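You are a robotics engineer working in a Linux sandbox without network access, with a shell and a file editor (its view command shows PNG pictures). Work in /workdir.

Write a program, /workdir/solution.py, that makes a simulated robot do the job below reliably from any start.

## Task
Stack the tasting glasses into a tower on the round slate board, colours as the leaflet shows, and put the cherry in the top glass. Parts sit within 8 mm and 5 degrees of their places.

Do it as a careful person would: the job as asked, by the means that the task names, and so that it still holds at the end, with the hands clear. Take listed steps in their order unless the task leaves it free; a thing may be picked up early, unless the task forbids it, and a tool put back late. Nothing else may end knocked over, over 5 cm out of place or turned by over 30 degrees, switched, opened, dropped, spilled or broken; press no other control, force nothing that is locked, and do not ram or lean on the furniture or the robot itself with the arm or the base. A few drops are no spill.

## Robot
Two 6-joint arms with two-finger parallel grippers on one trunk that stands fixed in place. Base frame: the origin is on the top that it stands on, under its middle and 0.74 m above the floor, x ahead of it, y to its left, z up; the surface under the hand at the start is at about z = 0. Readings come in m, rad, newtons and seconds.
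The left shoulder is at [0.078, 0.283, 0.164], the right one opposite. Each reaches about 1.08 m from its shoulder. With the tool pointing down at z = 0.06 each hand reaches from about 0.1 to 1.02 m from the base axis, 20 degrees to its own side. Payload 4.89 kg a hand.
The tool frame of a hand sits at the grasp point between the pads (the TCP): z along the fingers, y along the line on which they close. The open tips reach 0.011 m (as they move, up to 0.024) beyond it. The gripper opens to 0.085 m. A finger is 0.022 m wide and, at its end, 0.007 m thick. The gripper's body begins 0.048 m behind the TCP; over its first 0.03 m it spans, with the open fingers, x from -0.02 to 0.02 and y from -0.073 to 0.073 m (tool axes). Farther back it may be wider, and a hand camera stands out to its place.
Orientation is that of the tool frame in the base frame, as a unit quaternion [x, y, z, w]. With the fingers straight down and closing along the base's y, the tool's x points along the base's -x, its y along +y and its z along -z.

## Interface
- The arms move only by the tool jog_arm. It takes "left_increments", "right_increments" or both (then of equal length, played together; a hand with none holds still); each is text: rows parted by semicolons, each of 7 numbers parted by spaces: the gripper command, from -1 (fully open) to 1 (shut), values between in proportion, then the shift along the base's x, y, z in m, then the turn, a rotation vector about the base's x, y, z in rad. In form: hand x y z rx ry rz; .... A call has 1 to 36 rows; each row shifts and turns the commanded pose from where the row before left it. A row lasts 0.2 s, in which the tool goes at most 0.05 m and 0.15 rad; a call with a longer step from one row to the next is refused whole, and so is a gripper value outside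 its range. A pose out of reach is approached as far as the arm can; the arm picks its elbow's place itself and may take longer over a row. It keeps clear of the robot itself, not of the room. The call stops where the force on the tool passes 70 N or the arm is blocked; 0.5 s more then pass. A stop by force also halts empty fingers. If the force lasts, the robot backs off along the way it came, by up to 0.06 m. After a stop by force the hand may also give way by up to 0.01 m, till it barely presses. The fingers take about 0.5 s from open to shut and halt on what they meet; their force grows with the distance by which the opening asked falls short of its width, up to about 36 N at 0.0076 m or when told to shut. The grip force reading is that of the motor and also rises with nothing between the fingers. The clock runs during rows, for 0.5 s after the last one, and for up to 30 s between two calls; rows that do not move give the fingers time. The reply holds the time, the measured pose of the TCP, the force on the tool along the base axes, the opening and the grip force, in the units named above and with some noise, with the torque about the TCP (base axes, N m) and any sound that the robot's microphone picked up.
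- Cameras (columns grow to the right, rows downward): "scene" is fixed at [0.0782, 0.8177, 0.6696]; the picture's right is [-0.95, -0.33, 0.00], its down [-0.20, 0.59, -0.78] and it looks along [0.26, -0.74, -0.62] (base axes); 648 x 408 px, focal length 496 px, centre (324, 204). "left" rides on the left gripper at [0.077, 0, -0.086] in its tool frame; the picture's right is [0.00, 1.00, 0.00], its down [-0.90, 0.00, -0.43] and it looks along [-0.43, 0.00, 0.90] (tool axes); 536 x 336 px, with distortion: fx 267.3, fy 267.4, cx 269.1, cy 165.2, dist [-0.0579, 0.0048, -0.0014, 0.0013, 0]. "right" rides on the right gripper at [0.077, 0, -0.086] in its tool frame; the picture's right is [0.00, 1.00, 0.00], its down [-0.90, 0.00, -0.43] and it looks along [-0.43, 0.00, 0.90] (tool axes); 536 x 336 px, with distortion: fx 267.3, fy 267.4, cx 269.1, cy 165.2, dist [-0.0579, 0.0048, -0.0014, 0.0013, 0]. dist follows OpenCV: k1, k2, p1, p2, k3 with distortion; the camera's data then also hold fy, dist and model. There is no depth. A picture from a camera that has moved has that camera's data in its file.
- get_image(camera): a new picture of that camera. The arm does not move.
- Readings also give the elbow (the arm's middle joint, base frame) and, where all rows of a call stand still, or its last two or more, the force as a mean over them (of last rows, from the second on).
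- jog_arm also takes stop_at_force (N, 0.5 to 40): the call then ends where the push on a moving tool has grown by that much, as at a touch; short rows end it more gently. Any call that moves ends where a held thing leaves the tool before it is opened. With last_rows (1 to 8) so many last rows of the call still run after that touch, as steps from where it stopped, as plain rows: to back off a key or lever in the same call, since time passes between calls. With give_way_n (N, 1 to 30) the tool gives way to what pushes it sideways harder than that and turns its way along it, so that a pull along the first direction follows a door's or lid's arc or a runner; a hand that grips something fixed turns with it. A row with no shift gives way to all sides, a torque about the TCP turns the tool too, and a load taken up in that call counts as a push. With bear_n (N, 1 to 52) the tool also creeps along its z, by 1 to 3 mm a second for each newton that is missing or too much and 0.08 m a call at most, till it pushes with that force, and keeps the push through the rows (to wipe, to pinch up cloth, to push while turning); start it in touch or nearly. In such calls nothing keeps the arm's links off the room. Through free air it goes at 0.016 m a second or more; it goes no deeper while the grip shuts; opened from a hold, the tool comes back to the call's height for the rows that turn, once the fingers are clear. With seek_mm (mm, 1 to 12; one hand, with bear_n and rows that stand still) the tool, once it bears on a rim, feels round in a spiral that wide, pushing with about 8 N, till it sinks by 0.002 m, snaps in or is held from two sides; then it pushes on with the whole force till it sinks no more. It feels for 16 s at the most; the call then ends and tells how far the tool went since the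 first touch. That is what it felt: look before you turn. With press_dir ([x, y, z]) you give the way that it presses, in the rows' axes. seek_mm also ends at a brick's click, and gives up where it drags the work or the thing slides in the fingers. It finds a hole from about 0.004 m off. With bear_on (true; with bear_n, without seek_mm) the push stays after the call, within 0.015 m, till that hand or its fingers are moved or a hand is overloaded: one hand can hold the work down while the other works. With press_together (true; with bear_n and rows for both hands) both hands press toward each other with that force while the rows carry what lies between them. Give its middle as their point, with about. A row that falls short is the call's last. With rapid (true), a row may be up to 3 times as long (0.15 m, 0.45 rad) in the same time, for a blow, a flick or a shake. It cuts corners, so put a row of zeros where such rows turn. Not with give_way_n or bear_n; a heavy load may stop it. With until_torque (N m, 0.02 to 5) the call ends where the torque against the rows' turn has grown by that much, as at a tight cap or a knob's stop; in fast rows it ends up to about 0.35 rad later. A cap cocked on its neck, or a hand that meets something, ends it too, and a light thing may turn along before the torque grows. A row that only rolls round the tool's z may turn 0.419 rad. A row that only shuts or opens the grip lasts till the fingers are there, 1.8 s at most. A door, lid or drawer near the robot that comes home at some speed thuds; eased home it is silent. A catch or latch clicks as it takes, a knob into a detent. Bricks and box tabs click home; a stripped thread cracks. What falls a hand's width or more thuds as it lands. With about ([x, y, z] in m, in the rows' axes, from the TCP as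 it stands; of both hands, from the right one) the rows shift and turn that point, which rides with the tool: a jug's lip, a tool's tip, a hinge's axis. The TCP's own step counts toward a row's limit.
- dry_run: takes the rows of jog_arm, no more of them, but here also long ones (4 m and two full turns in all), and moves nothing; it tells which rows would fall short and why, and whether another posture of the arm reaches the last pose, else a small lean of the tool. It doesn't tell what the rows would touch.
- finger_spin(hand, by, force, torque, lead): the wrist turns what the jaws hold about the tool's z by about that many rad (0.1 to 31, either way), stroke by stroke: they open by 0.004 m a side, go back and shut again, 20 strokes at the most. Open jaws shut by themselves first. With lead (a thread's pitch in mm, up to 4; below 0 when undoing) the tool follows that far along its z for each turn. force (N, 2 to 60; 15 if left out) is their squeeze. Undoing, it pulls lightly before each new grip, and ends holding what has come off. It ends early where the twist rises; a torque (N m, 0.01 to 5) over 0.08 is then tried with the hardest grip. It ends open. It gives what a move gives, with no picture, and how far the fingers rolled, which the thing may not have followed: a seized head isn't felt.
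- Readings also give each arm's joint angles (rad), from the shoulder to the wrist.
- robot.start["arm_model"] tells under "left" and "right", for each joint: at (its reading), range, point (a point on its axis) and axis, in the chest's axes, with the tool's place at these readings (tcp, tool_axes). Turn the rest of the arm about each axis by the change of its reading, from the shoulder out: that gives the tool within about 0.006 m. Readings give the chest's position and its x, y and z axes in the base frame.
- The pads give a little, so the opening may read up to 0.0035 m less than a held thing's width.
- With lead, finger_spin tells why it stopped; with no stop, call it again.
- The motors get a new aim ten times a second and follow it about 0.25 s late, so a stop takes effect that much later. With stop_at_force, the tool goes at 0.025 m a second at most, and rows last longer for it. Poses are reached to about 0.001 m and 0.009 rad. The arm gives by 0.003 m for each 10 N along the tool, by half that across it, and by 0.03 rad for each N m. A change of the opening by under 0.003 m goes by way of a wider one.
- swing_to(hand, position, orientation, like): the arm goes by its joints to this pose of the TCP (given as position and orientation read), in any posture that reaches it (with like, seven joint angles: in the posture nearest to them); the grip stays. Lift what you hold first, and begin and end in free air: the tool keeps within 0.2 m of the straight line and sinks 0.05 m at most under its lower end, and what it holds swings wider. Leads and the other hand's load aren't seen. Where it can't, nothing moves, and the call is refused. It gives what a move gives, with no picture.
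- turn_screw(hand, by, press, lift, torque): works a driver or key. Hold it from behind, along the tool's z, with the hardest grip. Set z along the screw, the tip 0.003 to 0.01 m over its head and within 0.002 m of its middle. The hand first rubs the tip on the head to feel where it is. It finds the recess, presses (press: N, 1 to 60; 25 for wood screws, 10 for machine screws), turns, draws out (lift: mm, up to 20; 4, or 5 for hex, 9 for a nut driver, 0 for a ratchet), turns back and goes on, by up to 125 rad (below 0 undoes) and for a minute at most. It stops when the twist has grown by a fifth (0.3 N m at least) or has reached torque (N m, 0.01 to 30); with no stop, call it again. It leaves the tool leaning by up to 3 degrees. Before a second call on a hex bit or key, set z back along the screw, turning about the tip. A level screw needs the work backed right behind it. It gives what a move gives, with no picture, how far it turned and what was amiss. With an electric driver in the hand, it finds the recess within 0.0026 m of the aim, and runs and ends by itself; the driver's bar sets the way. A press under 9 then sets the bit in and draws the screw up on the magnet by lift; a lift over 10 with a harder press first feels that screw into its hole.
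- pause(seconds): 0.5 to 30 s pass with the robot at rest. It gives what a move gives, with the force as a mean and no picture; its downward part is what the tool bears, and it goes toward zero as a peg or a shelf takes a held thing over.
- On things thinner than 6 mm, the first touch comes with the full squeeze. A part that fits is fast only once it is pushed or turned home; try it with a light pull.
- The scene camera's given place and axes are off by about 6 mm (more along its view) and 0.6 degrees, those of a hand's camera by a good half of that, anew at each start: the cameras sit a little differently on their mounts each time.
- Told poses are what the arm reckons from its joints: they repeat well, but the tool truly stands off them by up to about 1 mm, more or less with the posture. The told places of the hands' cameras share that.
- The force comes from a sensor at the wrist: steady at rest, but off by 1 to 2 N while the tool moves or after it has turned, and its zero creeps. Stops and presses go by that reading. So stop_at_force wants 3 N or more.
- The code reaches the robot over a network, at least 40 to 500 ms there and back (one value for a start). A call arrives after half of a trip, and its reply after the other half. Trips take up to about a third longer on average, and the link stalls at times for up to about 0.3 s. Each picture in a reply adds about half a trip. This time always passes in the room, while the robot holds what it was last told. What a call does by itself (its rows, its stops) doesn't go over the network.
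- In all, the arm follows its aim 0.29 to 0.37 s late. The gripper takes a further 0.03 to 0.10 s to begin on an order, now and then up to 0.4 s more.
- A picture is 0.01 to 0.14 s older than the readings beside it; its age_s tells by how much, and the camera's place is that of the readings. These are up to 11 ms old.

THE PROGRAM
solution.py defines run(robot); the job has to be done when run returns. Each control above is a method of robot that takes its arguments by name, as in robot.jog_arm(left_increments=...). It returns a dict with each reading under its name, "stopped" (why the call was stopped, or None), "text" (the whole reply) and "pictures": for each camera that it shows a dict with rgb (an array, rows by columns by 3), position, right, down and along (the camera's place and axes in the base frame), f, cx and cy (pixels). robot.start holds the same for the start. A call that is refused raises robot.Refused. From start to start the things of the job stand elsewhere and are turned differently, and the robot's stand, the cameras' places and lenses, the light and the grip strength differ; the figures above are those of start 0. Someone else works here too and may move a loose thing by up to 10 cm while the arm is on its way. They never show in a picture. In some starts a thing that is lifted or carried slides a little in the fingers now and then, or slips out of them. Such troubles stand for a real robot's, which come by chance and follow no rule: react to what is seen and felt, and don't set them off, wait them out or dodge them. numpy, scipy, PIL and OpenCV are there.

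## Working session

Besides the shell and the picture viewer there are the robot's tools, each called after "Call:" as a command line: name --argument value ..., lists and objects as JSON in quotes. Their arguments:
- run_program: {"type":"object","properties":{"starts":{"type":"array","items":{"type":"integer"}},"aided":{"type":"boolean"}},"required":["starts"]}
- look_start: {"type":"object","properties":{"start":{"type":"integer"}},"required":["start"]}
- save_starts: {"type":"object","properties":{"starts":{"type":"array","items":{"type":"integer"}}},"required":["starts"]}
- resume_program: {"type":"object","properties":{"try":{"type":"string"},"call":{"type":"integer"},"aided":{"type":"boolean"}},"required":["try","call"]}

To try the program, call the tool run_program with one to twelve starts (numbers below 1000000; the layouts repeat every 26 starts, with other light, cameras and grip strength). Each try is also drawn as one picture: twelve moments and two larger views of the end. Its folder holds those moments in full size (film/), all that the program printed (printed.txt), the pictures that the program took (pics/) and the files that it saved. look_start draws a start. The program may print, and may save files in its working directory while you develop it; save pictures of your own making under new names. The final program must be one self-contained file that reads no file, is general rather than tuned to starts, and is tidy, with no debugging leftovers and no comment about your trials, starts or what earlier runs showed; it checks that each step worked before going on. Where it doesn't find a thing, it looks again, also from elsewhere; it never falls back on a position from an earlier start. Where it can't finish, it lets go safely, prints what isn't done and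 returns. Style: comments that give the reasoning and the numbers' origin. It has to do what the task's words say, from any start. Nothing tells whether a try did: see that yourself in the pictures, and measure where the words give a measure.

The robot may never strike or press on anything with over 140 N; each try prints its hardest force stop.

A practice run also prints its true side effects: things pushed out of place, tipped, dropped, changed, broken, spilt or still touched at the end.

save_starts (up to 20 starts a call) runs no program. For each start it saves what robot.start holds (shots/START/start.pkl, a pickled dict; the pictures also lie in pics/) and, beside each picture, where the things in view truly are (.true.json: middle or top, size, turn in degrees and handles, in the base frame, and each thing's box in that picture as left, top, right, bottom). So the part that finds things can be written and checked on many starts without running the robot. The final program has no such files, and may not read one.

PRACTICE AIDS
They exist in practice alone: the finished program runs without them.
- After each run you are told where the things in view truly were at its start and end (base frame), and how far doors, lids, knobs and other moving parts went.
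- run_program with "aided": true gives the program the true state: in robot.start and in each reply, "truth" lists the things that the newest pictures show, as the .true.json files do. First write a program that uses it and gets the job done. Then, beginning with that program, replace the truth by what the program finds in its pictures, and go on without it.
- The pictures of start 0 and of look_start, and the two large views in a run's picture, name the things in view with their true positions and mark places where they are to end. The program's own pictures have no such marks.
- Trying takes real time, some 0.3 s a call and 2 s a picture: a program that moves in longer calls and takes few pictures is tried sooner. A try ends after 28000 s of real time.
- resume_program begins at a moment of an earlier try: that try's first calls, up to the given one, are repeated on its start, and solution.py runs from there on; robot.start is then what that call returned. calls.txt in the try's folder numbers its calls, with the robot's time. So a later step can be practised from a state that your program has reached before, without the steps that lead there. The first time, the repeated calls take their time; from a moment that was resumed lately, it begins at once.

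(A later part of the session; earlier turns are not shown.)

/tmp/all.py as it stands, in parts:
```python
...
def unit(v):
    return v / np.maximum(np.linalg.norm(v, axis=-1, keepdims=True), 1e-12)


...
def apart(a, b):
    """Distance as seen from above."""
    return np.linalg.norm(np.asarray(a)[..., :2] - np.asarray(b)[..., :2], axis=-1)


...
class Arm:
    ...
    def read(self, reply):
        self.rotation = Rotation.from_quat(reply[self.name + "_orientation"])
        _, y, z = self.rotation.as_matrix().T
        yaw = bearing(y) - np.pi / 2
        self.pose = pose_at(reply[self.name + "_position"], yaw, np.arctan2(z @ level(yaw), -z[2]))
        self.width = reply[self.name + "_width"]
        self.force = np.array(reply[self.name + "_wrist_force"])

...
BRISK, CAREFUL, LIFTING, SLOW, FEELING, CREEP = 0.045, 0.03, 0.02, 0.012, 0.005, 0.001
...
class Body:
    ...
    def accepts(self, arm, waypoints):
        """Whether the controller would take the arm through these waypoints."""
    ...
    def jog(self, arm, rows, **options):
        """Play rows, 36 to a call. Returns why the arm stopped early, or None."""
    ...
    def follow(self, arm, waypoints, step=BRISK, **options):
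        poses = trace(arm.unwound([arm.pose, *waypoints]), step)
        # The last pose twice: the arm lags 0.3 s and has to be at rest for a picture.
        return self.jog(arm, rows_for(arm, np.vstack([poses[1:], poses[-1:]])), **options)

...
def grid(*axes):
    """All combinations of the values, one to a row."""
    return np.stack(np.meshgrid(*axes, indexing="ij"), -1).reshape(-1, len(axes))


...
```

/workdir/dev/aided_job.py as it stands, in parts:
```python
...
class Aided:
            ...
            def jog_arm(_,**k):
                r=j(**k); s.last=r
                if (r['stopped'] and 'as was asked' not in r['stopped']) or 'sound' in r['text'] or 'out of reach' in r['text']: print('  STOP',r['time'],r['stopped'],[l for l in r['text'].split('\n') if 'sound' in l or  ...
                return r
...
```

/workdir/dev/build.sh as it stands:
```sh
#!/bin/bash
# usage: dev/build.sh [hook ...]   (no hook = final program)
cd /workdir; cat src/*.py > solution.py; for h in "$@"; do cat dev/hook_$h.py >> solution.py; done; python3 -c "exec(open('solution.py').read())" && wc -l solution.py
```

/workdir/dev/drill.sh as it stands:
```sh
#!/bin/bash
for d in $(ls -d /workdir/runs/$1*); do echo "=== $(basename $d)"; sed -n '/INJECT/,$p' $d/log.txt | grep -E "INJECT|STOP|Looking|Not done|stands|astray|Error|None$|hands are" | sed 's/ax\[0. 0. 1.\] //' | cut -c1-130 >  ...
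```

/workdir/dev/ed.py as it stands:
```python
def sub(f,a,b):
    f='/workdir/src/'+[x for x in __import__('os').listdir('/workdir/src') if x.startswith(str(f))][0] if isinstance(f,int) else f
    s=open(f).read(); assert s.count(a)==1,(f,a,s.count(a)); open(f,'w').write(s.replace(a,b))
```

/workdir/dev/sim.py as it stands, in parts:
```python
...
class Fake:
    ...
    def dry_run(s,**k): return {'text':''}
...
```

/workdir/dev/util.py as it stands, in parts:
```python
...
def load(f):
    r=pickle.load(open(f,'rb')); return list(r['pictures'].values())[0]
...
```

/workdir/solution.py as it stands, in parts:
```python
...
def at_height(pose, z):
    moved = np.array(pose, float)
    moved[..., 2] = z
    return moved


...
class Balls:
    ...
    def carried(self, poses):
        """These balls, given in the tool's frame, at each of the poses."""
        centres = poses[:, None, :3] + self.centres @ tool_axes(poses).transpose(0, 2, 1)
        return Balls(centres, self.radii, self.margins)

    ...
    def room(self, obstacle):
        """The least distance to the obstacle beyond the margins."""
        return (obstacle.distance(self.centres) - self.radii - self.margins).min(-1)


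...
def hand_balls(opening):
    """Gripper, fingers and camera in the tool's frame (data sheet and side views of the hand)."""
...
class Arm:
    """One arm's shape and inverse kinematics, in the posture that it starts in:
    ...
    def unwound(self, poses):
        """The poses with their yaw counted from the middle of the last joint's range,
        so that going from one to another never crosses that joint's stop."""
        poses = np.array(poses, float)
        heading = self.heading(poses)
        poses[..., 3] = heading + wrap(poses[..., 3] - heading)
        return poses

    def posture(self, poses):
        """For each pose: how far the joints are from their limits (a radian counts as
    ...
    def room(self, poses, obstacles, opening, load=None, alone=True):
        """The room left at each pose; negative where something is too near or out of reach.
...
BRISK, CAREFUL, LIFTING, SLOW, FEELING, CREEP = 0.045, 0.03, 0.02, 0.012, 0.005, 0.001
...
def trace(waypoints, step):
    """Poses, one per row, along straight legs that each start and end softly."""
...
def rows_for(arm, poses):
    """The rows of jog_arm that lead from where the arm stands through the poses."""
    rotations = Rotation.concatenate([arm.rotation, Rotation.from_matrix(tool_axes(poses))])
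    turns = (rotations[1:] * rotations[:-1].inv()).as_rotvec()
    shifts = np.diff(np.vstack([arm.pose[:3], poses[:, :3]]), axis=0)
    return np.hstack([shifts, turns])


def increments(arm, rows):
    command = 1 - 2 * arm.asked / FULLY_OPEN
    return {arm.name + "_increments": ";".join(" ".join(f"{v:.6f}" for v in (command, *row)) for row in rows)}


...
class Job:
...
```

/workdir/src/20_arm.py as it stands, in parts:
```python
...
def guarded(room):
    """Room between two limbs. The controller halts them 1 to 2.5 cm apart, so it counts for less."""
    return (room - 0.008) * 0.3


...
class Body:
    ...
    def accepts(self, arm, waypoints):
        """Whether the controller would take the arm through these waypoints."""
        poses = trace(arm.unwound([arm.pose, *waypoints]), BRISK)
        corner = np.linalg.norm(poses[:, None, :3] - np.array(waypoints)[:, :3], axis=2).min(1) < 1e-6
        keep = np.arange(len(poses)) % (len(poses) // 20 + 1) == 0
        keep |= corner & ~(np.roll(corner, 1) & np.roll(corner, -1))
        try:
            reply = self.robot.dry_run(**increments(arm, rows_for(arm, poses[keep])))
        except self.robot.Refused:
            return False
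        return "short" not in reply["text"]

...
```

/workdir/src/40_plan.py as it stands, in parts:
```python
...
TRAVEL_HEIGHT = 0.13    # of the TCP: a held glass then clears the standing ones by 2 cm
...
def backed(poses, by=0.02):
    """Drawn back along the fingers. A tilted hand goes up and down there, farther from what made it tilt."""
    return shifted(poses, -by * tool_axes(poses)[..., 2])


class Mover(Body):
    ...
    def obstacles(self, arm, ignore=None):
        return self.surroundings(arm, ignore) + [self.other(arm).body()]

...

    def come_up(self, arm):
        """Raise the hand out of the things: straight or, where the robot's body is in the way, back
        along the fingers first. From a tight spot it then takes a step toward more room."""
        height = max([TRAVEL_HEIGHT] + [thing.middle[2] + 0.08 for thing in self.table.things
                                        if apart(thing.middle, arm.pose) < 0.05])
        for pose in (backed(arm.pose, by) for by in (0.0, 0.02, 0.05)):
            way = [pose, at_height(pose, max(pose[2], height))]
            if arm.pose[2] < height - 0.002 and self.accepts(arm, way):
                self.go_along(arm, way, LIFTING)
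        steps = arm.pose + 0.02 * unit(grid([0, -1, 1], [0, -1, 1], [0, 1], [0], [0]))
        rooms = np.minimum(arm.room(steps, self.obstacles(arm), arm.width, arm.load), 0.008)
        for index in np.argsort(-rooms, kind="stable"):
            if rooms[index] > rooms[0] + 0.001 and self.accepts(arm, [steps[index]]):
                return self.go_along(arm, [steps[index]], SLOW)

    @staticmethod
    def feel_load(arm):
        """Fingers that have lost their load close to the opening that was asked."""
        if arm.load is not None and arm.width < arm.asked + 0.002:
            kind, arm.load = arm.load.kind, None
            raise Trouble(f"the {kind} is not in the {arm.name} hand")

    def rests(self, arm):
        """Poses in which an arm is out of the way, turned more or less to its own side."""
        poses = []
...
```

Call:
run_program --starts '[203,204,205,207,209,214]' --aided true

```text
start 203: the program ran to its end; ended at 620 s after 355 calls; force stops 0; side effects: none; picture: runs/024_start203/film.png
truly, at the start (base frame, m): round slate board middle [0.195, 0.107, 0.005], turned 180.0 degrees; blue tasting glass middle [0.369, 0.261, 0.03], turned -170.0 degrees; blue tasting glass middle [0.215, -0.071, 0.03], turned -176.0 degrees; clear tasting glass middle [0.203, -0.247, 0.03], turned -121.0 degrees; clear tasting glass middle [0.198, 0.574, 0.03], turned 0.0 degrees; clear tasting glass middle [0.355, -0.169, 0.03], turned -102.0 degrees; green tasting glass middle [0.459, -0.077, 0.03], turned 57.0 degrees; green tasting glass middle [0.35, 0.362, 0.03], turned -28.0 degrees; green tasting glass middle [0.36, 0.09, 0.03], turned 104.0 degrees; cocktail cherry middle [0.256, -0.163, 0.01], turned 114.0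 degrees; leaflet middle [0.594, 0.213, 0.133], turned -88.0 degrees; cherry dish middle [0.35, -0.28, 0.006], turned -90.0 degrees
truly, at the end (base frame, m): round slate board middle [0.195, 0.107, 0.005], turned 180.0 degrees; blue tasting glass middle [0.164, 0.089, 0.039], turned -176.0 degrees; blue tasting glass middle [0.195, 0.144, 0.039], turned -127.0 degrees; clear tasting glass middle [0.196, 0.034, 0.039], turned -105.0 degrees; clear tasting glass middle [0.135, 0.143, 0.039], turned -61.0 degrees; clear tasting glass middle [0.256, 0.142, 0.039], turned -101.0 degrees; green tasting glass middle [0.196, 0.073, 0.099], turned 57.0 degrees; green tasting glass middle [0.164, 0.126, 0.099], turned -28.0 degrees; green tasting glass middle [0.227, 0.125, 0.099], turned 103.0 degrees; red tasting glass middle [0.195, 0.106, 0.159], turned -93.0 degrees

start 204: the program ran to its end; ended at 284 s after 211 calls; force stops 0; side effects: none; picture: runs/024_start204/film.png
truly, at the start (base frame, m): round slate board middle [0.31, 0.11, 0.005], turned -90.0 degrees; blue tasting glass middle [0.125, 0.014, 0.03], turned 59.0 degrees; blue tasting glass middle [0.271, -0.141, 0.03], turned 28.0 degrees; blue tasting glass middle [0.39, 0.341, 0.03], turned 69.0 degrees; clear tasting glass middle [0.546, -0.166, 0.03], turned -142.0 degrees; clear tasting glass middle [0.206, 0.309, 0.03], turned 55.0 degrees; clear tasting glass middle [0.144, -0.313, 0.03], turned -42.0 degrees; green tasting glass middle [0.238, -0.049, 0.03], turned 81.0 degrees; green tasting glass middle [0.195, 0.41, 0.03], turned 5.0 degrees; green tasting glass middle [0.183, -0.156, 0.03], turned -168.0 degrees; red tasting glass middle [0.464, 0.431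, 0.03], turned -178.0 degrees; cocktail cherry middle [0.385, -0.142, 0.01], turned -114.0 degrees; leaflet middle [0.609, 0.198, 0.133], turned -91.0 degrees; cherry dish middle [0.35, -0.28, 0.006], turned -90.0 degrees
truly, at the end (base frame, m): round slate board middle [0.31, 0.11, 0.005], turned -90.0 degrees; blue tasting glass middle [0.273, 0.109, 0.039], turned 59.0 degrees; blue tasting glass middle [0.328, 0.08, 0.039], turned 14.0 degrees; blue tasting glass middle [0.329, 0.141, 0.039], turned 69.0 degrees; clear tasting glass middle [0.546, -0.166, 0.03], turned -142.0 degrees; clear tasting glass middle [0.206, 0.309, 0.03], turned 55.0 degrees; clear tasting glass middle [0.2, -0.35, 0.03], turned -43.0 degrees; green tasting glass middle [0.238, -0.049, 0.03], turned 81.0 degrees; green tasting glass middle [0.183, -0.156, 0.03], turned -168.0 degrees; red tasting glass middle [0.464, 0.431, 0.03], turned -178.0 degrees; cocktail cherry middle [0.385, -0.142, 0.01], turned -114.0 degrees; cherry dish middle [0.35, -0.28, 0.006], turned -90.0 degrees

start 205: the program ran to its end; ended at 622 s after 385 calls; force stops 0; side effects: none; picture: runs/024_start205/film.png
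truly, at the start (base frame, m): round slate board middle [0.244, 0.024, 0.005], turned -5.0 degrees; blue tasting glass middle [0.266, 0.296, 0.03], turned -96.0 degrees; blue tasting glass middle [0.355, -0.206, 0.03], turned -55.0 degrees; blue tasting glass middle [0.068, 0.163, 0.03], turned 18.0 degrees; clear tasting glass middle [0.254, -0.241, 0.03], turned 164.0 degrees; clear tasting glass middle [0.383, 0.27, 0.03], turned 11.0 degrees; clear tasting glass middle [0.05, -0.166, 0.03], turned -176.0 degrees; green tasting glass middle [0.145, -0.205, 0.03], turned -86.0 degrees; green tasting glass middle [0.306, 0.447, 0.03], turned -61.0 degrees; green tasting glass middle [0.426, -0.086, 0.03], turned -154.0 degrees; red tasting glass middle [0.507, 0.355, 0.03], turned 134.0 degrees; cocktail cherry middle [0.211, -0.156, 0.01], turned 116.0 degrees; cherry dish middle [0.35, -0.38, 0.006], turned -90.0 degrees; leaflet middle [0.588, -0.003, 0.133], turned -90.0 degrees
truly, at the end (base frame, m): round slate board middle [0.244, 0.024, 0.005], turned -5.0 degrees; blue tasting glass middle [0.241, -0.013, 0.039], turned -55.0 degrees; blue tasting glass middle [0.215, 0.044, 0.039], turned 18.0 degrees; clear tasting glass middle [0.305, -0.018, 0.039], turned 164.0 degrees; clear tasting glass middle [0.249, 0.095, 0.039], turned 11.0 degrees; clear tasting glass middle [0.18, -0.005, 0.039], turned -177.0 degrees; green tasting glass middle [0.213, 0.01, 0.099], turned -88.0 degrees; green tasting glass middle [0.247, 0.06, 0.099], turned -61.0 degrees; green tasting glass middle [0.274, 0.002, 0.099], turned -155.0 degrees; red tasting glass middle [0.243, 0.024, 0.159], turned 134.0 degrees; cocktail cherry middle [0.242, 0.025, 0.148], turned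 99.0 degrees; cherry dish middle [0.35, -0.38, 0.006], turned -90.0 degrees

start 207: the program ran to its end; ended at 670 s after 391 calls; force stops 0; side effects: none; picture: runs/024_start207/film.png
truly, at the start (base frame, m): round slate board middle [0.331, -0.034, 0.005], turned -94.0 degrees; blue tasting glass middle [0.39, 0.183, 0.03], turned 45.0 degrees; blue tasting glass middle [0.273, 0.157, 0.03], turned -91.0 degrees; clear tasting glass middle [0.1, 0.014, 0.03], turned -69.0 degrees; clear tasting glass middle [0.035, -0.16, 0.03], turned -112.0 degrees; green tasting glass middle [0.135, 0.112, 0.03], turned 178.0 degrees; green tasting glass middle [0.276, -0.266, 0.03], turned 13.0 degrees; red tasting glass middle [0.156, 0.206, 0.03], turned 167.0 degrees; cocktail cherry middle [0.398, -0.296, 0.01], turned -144.0 degrees; leaflet middle [0.582, -0.021, 0.133], turned -92.0 degrees; cherry dish middle [0.35, -0.38, 0.006], turned -90.0 degrees
truly, at the end (base frame, m): round slate board middle [0.331, -0.034, 0.005], turned -94.0 degrees; blue tasting glass middle [0.347, -0.067, 0.039], turned -156.0 degrees; blue tasting glass middle [0.296, -0.032, 0.039], turned -91.0 degrees; clear tasting glass middle [0.298, 0.029, 0.039], turned 19.0 degrees; clear tasting glass middle [0.404, -0.039, 0.039], turned -32.0 degrees; clear tasting glass middle [0.291, -0.094, 0.039], turned -129.0 degrees; green tasting glass middle [0.368, -0.036, 0.099], turned 106.0 degrees; green tasting glass middle [0.317, -0.001, 0.099], turned 178.0 degrees; green tasting glass middle [0.312, -0.064, 0.099], turned 13.0 degrees; red tasting glass middle [0.332, -0.033, 0.159], turned 167.0 degrees; cocktail cherry middle [0.333, -0.03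, 0.148], turned -136.0 degrees; cherry dish middle [0.35, -0.38, 0.006], turned -90.0 degrees

start 209: the program ran to its end; ended at 611 s after 352 calls; force stops 0; side effects: none; picture: runs/024_start209/film.png
truly, at the start (base frame, m): round slate board middle [0.34, 0.108, 0.005], turned -91.0 degrees; blue tasting glass middle [0.246, 0.438, 0.03], turned -3.0 degrees; blue tasting glass middle [0.136, -0.182, 0.03], turned 38.0 degrees; blue tasting glass middle [0.217, 0.324, 0.03], turned -147.0 degrees; clear tasting glass middle [0.088, 0.161, 0.03], turned 157.0 degrees; clear tasting glass middle [0.436, 0.278, 0.03], turned -72.0 degrees; clear tasting glass middle [0.429, -0.136, 0.03], turned -128.0 degrees; green tasting glass middle [0.114, 0.026, 0.03], turned 104.0 degrees; green tasting glass middle [0.547, 0.499, 0.03], turned 85.0 degrees; green tasting glass middle [0.224, -0.114, 0.03], turned 83.0 degrees; red tasting glass middle [0.313, 0.295, 0.03], turned 12.0 degrees; cocktail cherry middle [0.141, -0.26, 0.01], turned 34.0 degrees; leaflet middle [0.589, 0.015, 0.133], turned -89.0 degrees; cherry dish middle [0.35, -0.28, 0.006], turned -90.0 degrees
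truly, at the end (base frame, m): round slate board middle [0.34, 0.108, 0.005], turned -91.0 degrees; blue tasting glass middle [0.357, 0.141, 0.039], turned 11.0 degrees; blue tasting glass middle [0.356, 0.078, 0.039], turned 38.0 degrees; blue tasting glass middle [0.301, 0.108, 0.039], turned -142.0 degrees; clear tasting glass middle [0.304, 0.168, 0.039], turned 176.0 degrees; clear tasting glass middle [0.411, 0.106, 0.039], turned -72.0 degrees; clear tasting glass middle [0.302, 0.046, 0.039], turned -133.0 degrees; green tasting glass middle [0.323, 0.139, 0.099], turned 104.0 degrees; green tasting glass middle [0.376, 0.107, 0.099], turned 85.0 degrees; green tasting glass middle [0.321, 0.076, 0.099], turned 83.0 degrees; red tasting glass middle [0.34, 0.107, 0.159], turned 15.0 degrees; cocktail cherry middle [0.339, 0.107, 0.149], turned 32.0 degrees

start 214: the program ran to its end; ended at 639 s after 383 calls; force stops 0; side effects: none; picture: runs/024_start214/film.png
truly, at the start (base frame, m): round slate board middle [0.317, 0.035, 0.005], turned -92.0 degrees; blue tasting glass middle [0.476, 0.242, 0.03], turned -107.0 degrees; blue tasting glass middle [0.284, -0.248, 0.03], turned 168.0 degrees; blue tasting glass middle [0.302, 0.447, 0.03], turned -73.0 degrees; clear tasting glass middle [0.184, -0.296, 0.03], turned -166.0 degrees; clear tasting glass middle [0.318, 0.214, 0.03], turned -178.0 degrees; clear tasting glass middle [0.281, -0.512, 0.03], turned 0.0 degrees; green tasting glass middle [0.204, -0.159, 0.03], turned 36.0 degrees; green tasting glass middle [0.376, -0.249, 0.03], turned 120.0 degrees; cocktail cherry middle [0.433, -0.446, 0.01], turned -10.0 degrees; leaflet middle [0.598, -0.06, 0.133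], turned -93.0 degrees; cherry dish middle [0.35, -0.38, 0.006], turned -90.0 degrees
truly, at the end (base frame, m): round slate board middle [0.317, 0.035, 0.005], turned -92.0 degrees; blue tasting glass middle [0.336, 0.063, 0.039], turned -101.0 degrees; blue tasting glass middle [0.334, 0.004, 0.039], turned 167.0 degrees; blue tasting glass middle [0.282, 0.036, 0.039], turned -76.0 degrees; clear tasting glass middle [0.278, -0.027, 0.039], turned 28.0 degrees; clear tasting glass middle [0.284, 0.099, 0.039], turned -178.0 degrees; clear tasting glass middle [0.389, 0.032, 0.039], turned 0.0 degrees; green tasting glass middle [0.298, 0.006, 0.099], turned 36.0 degrees; green tasting glass middle [0.3, 0.067, 0.099], turned 74.0 degrees; green tasting glass middle [0.353, 0.034, 0.099], turned 124.0 degrees; red tasting glass middle [0.317, 0.034, 0.159], turned -101.0 degrees; cherry dish middle [0.35, -0.38, 0.006], turned -90.0 degrees
```

```bash
cd /workdir && dev/drill.sh 024
```

```text
=== 024_start203
INJECT 6 0.04 [ 0.1883  0.1569  0.1596 -0.5258 -0.0033] 0.04
Looking again: the glass is not in the left hand
  found astray 229 glass/green [0.189  0.1598 0.099 ] s0.89 n3.0
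The tower stands, with the cherry in the top glass.
=== 024_start204
=== 024_start205
INJECT 8 0.02 [ 0.1972 -0.0055  0.1599  0.5283  0.0019] 0.04
Looking again: the glass is not in the left hand
Looking again: the red cherry is not where it was
The tower stands, with the cherry in the top glass.
=== 024_start207
INJECT 7 0.07 [ 0.3128 -0.1358  0.16   -1.313   0.2493] 0.0399
Looking again: the glass is not in the right hand
  found astray 243 glass/green [ 0.3106 -0.1303  0.039 ] s0.90 n2.7
The tower stands, with the cherry in the top glass.
=== 024_start209
INJECT 9 0.0 [ 0.3398  0.1075  0.2164  0.5239 -0.0024] 0.0397
Looking again: the glass is not in the left hand
The tower stands, with the cherry in the top glass.
=== 024_start214
INJECT 2 0.02 [ 0.3357 -0.0168  0.13   -4.1871  0.0017] 0.04
Looking again: the glass is not in the right hand
  STOP 201 dry_run 309.6  ['left hand would fall short: row 17, 18 (row 17: the arm would meet the other arm; short by 0.028 m and
The tower stands, with the cherry in the top glass.
```

```bash
cd /workdir && tail -22 runs/024_start204/log.txt | cut -c1-200 | uniq -c; grep -c "Looking again" runs/024_start204/log.txt;  grep -n -B8 -m1 "Looking again" runs/024_start204/log.txt | cut -c1-220
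```

```text
      1   STOP 193 jog_arm 273.9  ["right hand out of reach, approached as far as the arm can: row 1 (row 1: the arm would meet the robot's body; short by 0.004 m and 0.0 rad)"]
      1 Looking again: the right arm fell short of its goal
      1   STOP 195 jog_arm 275.0  ["right hand out of reach, approached as far as the arm can: row 1 (row 1: the arm would meet the robot's body; short by 0.004 m and 0.0 rad)"]
      1 Looking again: the right arm fell short of its goal
      1   STOP 197 jog_arm 276.1  ["right hand out of reach, approached as far as the arm can: row 1 (row 1: the arm would meet the robot's body; short by 0.004 m and 0.0 rad)"]
      1 Looking again: the right arm fell short of its goal
      1   STOP 199 jog_arm 277.2  ["right hand out of reach, approached as far as the arm can: row 1 (row 1: the arm would meet the robot's body; short by 0.004 m and 0.0 rad)"]
      1 Looking again: the right arm fell short of its goal
      1   STOP 201 jog_arm 278.2  ["right hand out of reach, approached as far as the arm can: row 1 (row 1: the arm would meet the robot's body; short by 0.004 m and 0.0 rad)"]
      1 Looking again: the right arm fell short of its goal
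      1   STOP 203 jog_arm 279.3  ["right hand out of reach, approached as far as the arm can: row 1 (row 1: the arm would meet the robot's body; short by 0.004 m and 0.0 rad)"]
      1 Looking again: the right arm fell short of its goal
      1 Not done: too much went wrong. 3 of 10 glasses are in place, and the cherry is not seen in the top glass.
      1   STOP 205 jog_arm 280.4  ["right hand out of reach, approached as far as the arm can: row 1 (row 1: the arm would meet the robot's body; short by 0.004 m and 0.0 rad)"]
      1 The hands are not yet drawn back: the right arm fell short of its goal
      1   STOP 207 jog_arm 281.5  ["right hand out of reach, approached as far as the arm can: row 1 (row 1: the arm would meet the robot's body; short by 0.004 m and 0.0 rad)"]
      1 The hands are not yet drawn back: the right arm fell short of its goal
      1   STOP 209 jog_arm 282.6  ["right hand out of reach, approached as far as the arm can: row 1 (row 1: the arm would meet the robot's body; short by 0.004 m and 0.0 rad)"]
      1 The hands are not yet drawn back: the right arm fell short of its goal
      1   STOP 211 jog_arm 283.6  ["right hand out of reach, approached as far as the arm can: row 1 (row 1: the arm would meet the robot's body; short by 0.004 m and 0.0 rad)"]
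      1 The hands are not yet drawn back: the right arm fell short of its goal
      1 cpu 21.01618135
30
38-  fingers 0.04 0.0509 [ 0.2707 -0.1422  0.0482 -0.7904 -0.0005] [-0.1  0.3  1. ]
39-  load 133 glass/blue [-0.0004 -0.      0.0184] ax[ 0.  0. -1.] s0.00 n0.0 0.73 0.0509
40-  fit 133 board/None [0.31   0.1093 0.0045] ax[0. 0. 1.] s0.70 n0.5 0.8
41-  fingers 0.064 0.0643 [ 0.3284  0.0792  0.0572 -1.0455 -0.002 ] [0.1 0.2 0. ]
42-  stand 139 1 glass/blue [0.3254 0.079  0.039 ] ax[0. 0. 1.] s0.74 n0.8 off 2.7
43-reach 143 246.0 glass/clear [ 0.1423 -0.3128  0.03  ] ax[0. 0. 1.] s0.69 n3.6 ('right', array([-2.09,  0.5 ]), array([0.276, 0.05 , 0.065, 1.047, 0.5  ]))
44-  refit 144 2.5
45-  STOP 145 jog_arm 247.9  ["right hand out of reach, approached as far as the arm can: row 4 (row 4: the arm would meet the robot's body; short by 0.004 m and 0.0 rad)"]
46:Looking again: the right arm fell short of its goal
```

```bash
cd /workdir && sed -n '140,152p' runs/024_start204/calls.txt | cut -c1-420; ls runs/024_start204 | grep -v "^p[0-9]"; python3 - <<'EOF'
import pickle
r=pickle.load(open('/workdir/runs/024_start204/p144.pkl','rb')); print(r['arms'])
EOF
```

```text
140 242.5 s dry_run
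141 242.6 s dry_run
142 242.8 s dry_run
143 246.0 s jog_arm
144 246.2 s get_image
145 247.9 s jog_arm
146 248.0 s dry_run
147 249.0 s jog_arm
148 249.1 s dry_run
149 250.1 s jog_arm
150 250.2 s dry_run
151 251.2 s jog_arm
152 251.3 s dry_run
cal.pk
calls.txt
film
film.png
log.txt
pics
printed.txt
solution.py
{'left': (array([ 0.4813    ,  0.5455    ,  0.381     ,  0.59919956, -0.00323309]), 0.0643, False), 'right': (array([ 0.146     , -0.3066    ,  0.1297    , -2.09294528,  0.49808829]), 0.0803, False)}
```

```bash
cd /workdir && cat src/*.py > solution.py && cat >> solution.py <<'EOF'

def run(robot):
    np.set_printoptions(suppress=True, precision=4)
    r=robot.start
    def short(r): return [l[:170] for l in r['text'].split('\n') if 'row' in l or 'reach' in l or 'stop' in l]
    print(r['right_position'],r['right_joint angles'],r['stopped'],short(r))
    g=1-2*.08/.085
    for name,v in (('up',(0,0,.006)),('up2',(0,0,.02)),('down',(0,0,-.006)),('+x',(.006,0,0)),('+x2',(.02,0,0)),('+y',(0,.006,0)),('-y',(0,-.006,0)),('0',(0,0,0))):
        print(name,robot.dry_run(right_increments=f"{g} {v[0]} {v[1]} {v[2]} 0 0 0")['text'][:200])
    for v in ((0,0,0),(0,0,.003),(0,0,.003),(0,0,0),(.003,0,0),(.003,0,0),(0,0,0)):
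        r=robot.jog_arm(right_increments=f"{g} {v[0]} {v[1]} {v[2]} 0 0 0;{g} 0 0 0 0 0 0"); print(v,r['right_position'],r['stopped'],short(r))
EOF
```

```text
(no output)
```

Call:
resume_program --try "024_start204" --call 145

```text
start 204: the program ran to its end; ended at 257 s after 15 calls; force stops 0; side effects: none; picture: runs/025_start204/film.png
truly, at the start (base frame, m): round slate board middle [0.31, 0.11, 0.005], turned -90.0 degrees; blue tasting glass middle [0.125, 0.014, 0.03], turned 59.0 degrees; blue tasting glass middle [0.271, -0.141, 0.03], turned 28.0 degrees; blue tasting glass middle [0.39, 0.341, 0.03], turned 69.0 degrees; clear tasting glass middle [0.546, -0.166, 0.03], turned -142.0 degrees; clear tasting glass middle [0.206, 0.309, 0.03], turned 55.0 degrees; clear tasting glass middle [0.144, -0.313, 0.03], turned -42.0 degrees; green tasting glass middle [0.238, -0.049, 0.03], turned 81.0 degrees; green tasting glass middle [0.195, 0.41, 0.03], turned 5.0 degrees; green tasting glass middle [0.183, -0.156, 0.03], turned -168.0 degrees; red tasting glass middle [0.464, 0.431, 0.03], turned -178.0 degrees; cocktail cherry middle [0.385, -0.142, 0.01], turned -114.0 degrees; leaflet middle [0.609, 0.198, 0.133], turned -91.0 degrees; cherry dish middle [0.35, -0.28, 0.006], turned -90.0 degrees
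truly, at the end (base frame, m): round slate board middle [0.31, 0.11, 0.005], turned -90.0 degrees; blue tasting glass middle [0.273, 0.109, 0.039], turned 59.0 degrees; blue tasting glass middle [0.328, 0.08, 0.039], turned 14.0 degrees; blue tasting glass middle [0.329, 0.141, 0.039], turned 69.0 degrees; clear tasting glass middle [0.546, -0.166, 0.03], turned -142.0 degrees; clear tasting glass middle [0.206, 0.309, 0.03], turned 55.0 degrees; clear tasting glass middle [0.2, -0.35, 0.03], turned -43.0 degrees; green tasting glass middle [0.238, -0.049, 0.03], turned 81.0 degrees; green tasting glass middle [0.183, -0.156, 0.03], turned -168.0 degrees; red tasting glass middle [0.464, 0.431, 0.03], turned -178.0 degrees; cocktail cherry middle [0.385, -0.142, 0.01], turned -114.0 degrees
[0.1462, -0.3084, 0.1215] [0.424, -0.597, 0.0, 2.536, 1.522, 1.855, 2.578] None ["right hand out of reach, approached as far as the arm can: row 4 (row 4: the arm would meet the robot's body; short by 0.004 m and 0.0 rad)"]
up every row is in reach
up2 every row is in reach
down every row is in reach
+x every row is in reach
+x2 every row is in reach
+y every row is in reach
-y right hand would fall short: row 1 (row 1: the arm would meet the robot's body; short by 0.006 m and 0.0 rad; no clear posture reaches the last pose from here; it does with the tool turned by [-0.122,
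0 every row is in reach
(0, 0, 0) [0.1462, -0.3083, 0.1216] None []
(0, 0, 0.003) [0.1461, -0.3085, 0.125] None []
(0, 0, 0.003) [0.1464, -0.3084, 0.1279] None []
(0, 0, 0) [0.1463, -0.3085, 0.1278] None []
(0.003, 0, 0) [0.1488, -0.3079, 0.1277] None []
(0.003, 0, 0) [0.152, -0.3082, 0.1277] None []
(0, 0, 0) [0.152, -0.3082, 0.1277] None []
```

```bash
cd /workdir && cat src/*.py > solution.py && cat >> solution.py <<'EOF'

def run(robot):
    np.set_printoptions(suppress=True, precision=4)
    r=robot.start
    def short(r): return [l[60:170] for l in r['text'].split('\n') if 'row' in l or 'reach' in l or 'stop' in l]
    import pickle
    J=Job(robot) if 'arm_model' in r and 'scene' in r.get('pictures',{}) else None
    arm=Arm('right',r); arm.asked=.08
    poses=trace(arm.unwound([arm.pose,at_height(arm.pose,.13)]),LIFTING); rows=rows_for(arm,np.vstack([poses[1:],poses[-1:]])); print(rows)
    slack,upper,fore,head=arm.posture(poses); hand=hand_balls(.08).carried(poses)
    print('col',(head+hand).room(arm.column),'upper',(head+hand).room(upper))
    print(robot.dry_run(**increments(arm,rows))['text'][:150])
    print(robot.dry_run(**increments(arm,rows_for(arm,poses)))['text'][:150])
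    for k in (.001,.002,.003,.004,.005): print(k,robot.dry_run(**increments(arm,[[0,-k,0,0,0,0]]))['text'][:110])
    r=robot.jog_arm(**increments(arm,rows)); print(r['right_position'],short(r))
    r=robot.jog_arm(**increments(arm,rows*[1,1,1,0,0,0])); print(r['right_position'],short(r))
EOF
```

```text
(no output)
```

Call:
resume_program --try "024_start204" --call 145

```text
start 204: the program ran to its end; ended at 251 s after 9 calls; force stops 0; side effects: none; picture: runs/026_start204/film.png
truly, at the start (base frame, m): round slate board middle [0.31, 0.11, 0.005], turned -90.0 degrees; blue tasting glass middle [0.125, 0.014, 0.03], turned 59.0 degrees; blue tasting glass middle [0.271, -0.141, 0.03], turned 28.0 degrees; blue tasting glass middle [0.39, 0.341, 0.03], turned 69.0 degrees; clear tasting glass middle [0.546, -0.166, 0.03], turned -142.0 degrees; clear tasting glass middle [0.206, 0.309, 0.03], turned 55.0 degrees; clear tasting glass middle [0.144, -0.313, 0.03], turned -42.0 degrees; green tasting glass middle [0.238, -0.049, 0.03], turned 81.0 degrees; green tasting glass middle [0.195, 0.41, 0.03], turned 5.0 degrees; green tasting glass middle [0.183, -0.156, 0.03], turned -168.0 degrees; red tasting glass middle [0.464, 0.431, 0.03], turned -178.0 degrees; cocktail cherry middle [0.385, -0.142, 0.01], turned -114.0 degrees; leaflet middle [0.609, 0.198, 0.133], turned -91.0 degrees; cherry dish middle [0.35, -0.28, 0.006], turned -90.0 degrees
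truly, at the end (base frame, m): round slate board middle [0.31, 0.11, 0.005], turned -90.0 degrees; blue tasting glass middle [0.273, 0.109, 0.039], turned 59.0 degrees; blue tasting glass middle [0.328, 0.08, 0.039], turned 14.0 degrees; blue tasting glass middle [0.329, 0.141, 0.039], turned 69.0 degrees; clear tasting glass middle [0.546, -0.166, 0.03], turned -142.0 degrees; clear tasting glass middle [0.206, 0.309, 0.03], turned 55.0 degrees; clear tasting glass middle [0.2, -0.35, 0.03], turned -43.0 degrees; green tasting glass middle [0.238, -0.049, 0.03], turned 81.0 degrees; green tasting glass middle [0.183, -0.156, 0.03], turned -168.0 degrees; red tasting glass middle [0.464, 0.431, 0.03], turned -178.0 degrees; cocktail cherry middle [0.385, -0.142, 0.01], turned -114.0 degrees
[[ 0.      0.      0.0043  0.0007  0.0013 -0.    ]
 [ 0.      0.      0.0043  0.      0.      0.    ]
 [ 0.      0.      0.      0.      0.      0.    ]]
col [0.0612 0.0605 0.0601] upper [0.0217 0.0213 0.0211]
right hand would fall short: row 1 (row 1: the arm would meet the robot's body; short by 0.004 m and 0.0 rad; another posture of the arm reaches the l
every row is in reach
0.001 every row is in reach
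0.002 every row is in reach
0.003 right hand would fall short: row 1 (row 1: the arm would meet the robot's body; short by 0.003 m and 0.0 rad; 
0.004 right hand would fall short: row 1 (row 1: the arm would meet the robot's body; short by 0.004 m and 0.0 rad; 
0.005 right hand would fall short: row 1 (row 1: the arm would meet the robot's body; short by 0.005 m and 0.0 rad; 
[0.1462, -0.3083, 0.1216] ["ow 1 (row 1: the arm would meet the robot's body; short by 0.004 m and 0.0 rad)"]
[0.1462, -0.3083, 0.1308] []
```

```bash
cd /workdir && cat > /tmp/e8.py <<'EOF'
import sys; sys.path.insert(0,'/workdir/dev')
from ed import sub
s=open('/workdir/src/40_plan.py').read()
a=s.index('    def come_up(self, arm):'); b=s.index('    @staticmethod\n    def feel_load')
new='''    def try_way(self, arm, way, step):
        """Whether the arm got to the end of a short way. Right at the controller's limit a
        move can fall short although its dry run did not, so the move itself has to tell."""
        if self.accepts(arm, way):
            self.follow(arm, way, step)
            self.feel_load(arm)
        return np.linalg.norm(arm.pose[:3] - way[-1][:3]) < 0.003

    def come_up(self, arm):
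        """Raise the hand out of the things: straight or, where the robot's body is in the way, back
        along the fingers first. From a tight spot it then takes a step toward more room."""
        height = max([TRAVEL_HEIGHT] + [thing.middle[2] + 0.08 for thing in self.table.things
                                        if apart(thing.middle, arm.pose) < 0.05])
        for pose in (backed(arm.pose, by) for by in (0.0, 0.02, 0.05)):
            if arm.pose[2] < height - 0.003:
                self.try_way(arm, [pose, at_height(pose, max(pose[2], height))], LIFTING)
        steps = arm.pose + 0.02 * unit(grid([0, -1, 1], [0, -1, 1], [0, 1], [0], [0]))
        rooms = np.minimum(arm.room(steps, self.obstacles(arm), arm.width, arm.load), 0.008)
        for index in np.argsort(-rooms, kind="stable"):
            if rooms[index] > rooms[0] + 0.001 and self.try_way(arm, [steps[index]], SLOW):
                return

'''
open('/workdir/src/40_plan.py','w').write(s[:a]+new+s[b:])
sub(20,'''    """Room between two limbs. The controller halts them 1 to 2.5 cm apart, so it counts for less."""
    return (room - 0.008) * 0.3
''','''    """Room between two limbs. The controller halts them 1 to 2.5 cm apart, so that much counts for little."""
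    return np.interp(room, [-1, 0.008, 0.025, 0.035, 1], [-0.3, 0.0, 0.002, 0.01, 0.3])
''')
sub(20,'''        poses = trace(arm.unwound([arm.pose, *waypoints]), BRISK)
        corner''','''        poses = trace(arm.unwound([arm.pose, *waypoints]), BRISK)
        poses = poses[len(poses) > 1:]
        corner''')
EOF
python3 /tmp/e8.py && python3 - <<'EOF'
import sys; sys.path.insert(0,'/workdir/dev')
from ed import sub
sub(20,'''        poses = trace(arm.unwound([arm.pose, *waypoints]), BRISK)
        poses = poses[len(poses) > 1:]
        corner''','''        poses = leading_to(arm, waypoints, BRISK)
        # A dry run takes 36 rows at most, but long ones: the corners and some 20 poses between them.
        corner''')
sub(20,'''        poses = trace(arm.unwound([arm.pose, *waypoints]), step)
        # The last pose twice: the arm lags 0.3 s and has to be at rest for a picture.
        return self.jog(arm, rows_for(arm, np.vstack([poses[1:], poses[-1:]])), **options)
''','''        return self.jog(arm, rows_for(arm, leading_to(arm, waypoints, step)), **options)
''')
sub(20,'''def rows_for(arm, poses):''','''def leading_to(arm, waypoints, step):
    """The poses from where the arm stands through the waypoints. The last one comes twice:
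    the arm lags 0.3 s and has to be at rest for a picture."""
    poses = trace(arm.unwound([arm.pose, *waypoints]), step)
    return np.vstack([poses[1:], poses[-1:]])


def rows_for(arm, poses):''')
EOF
dev/build.sh log
```

```text
1985 solution.py
```

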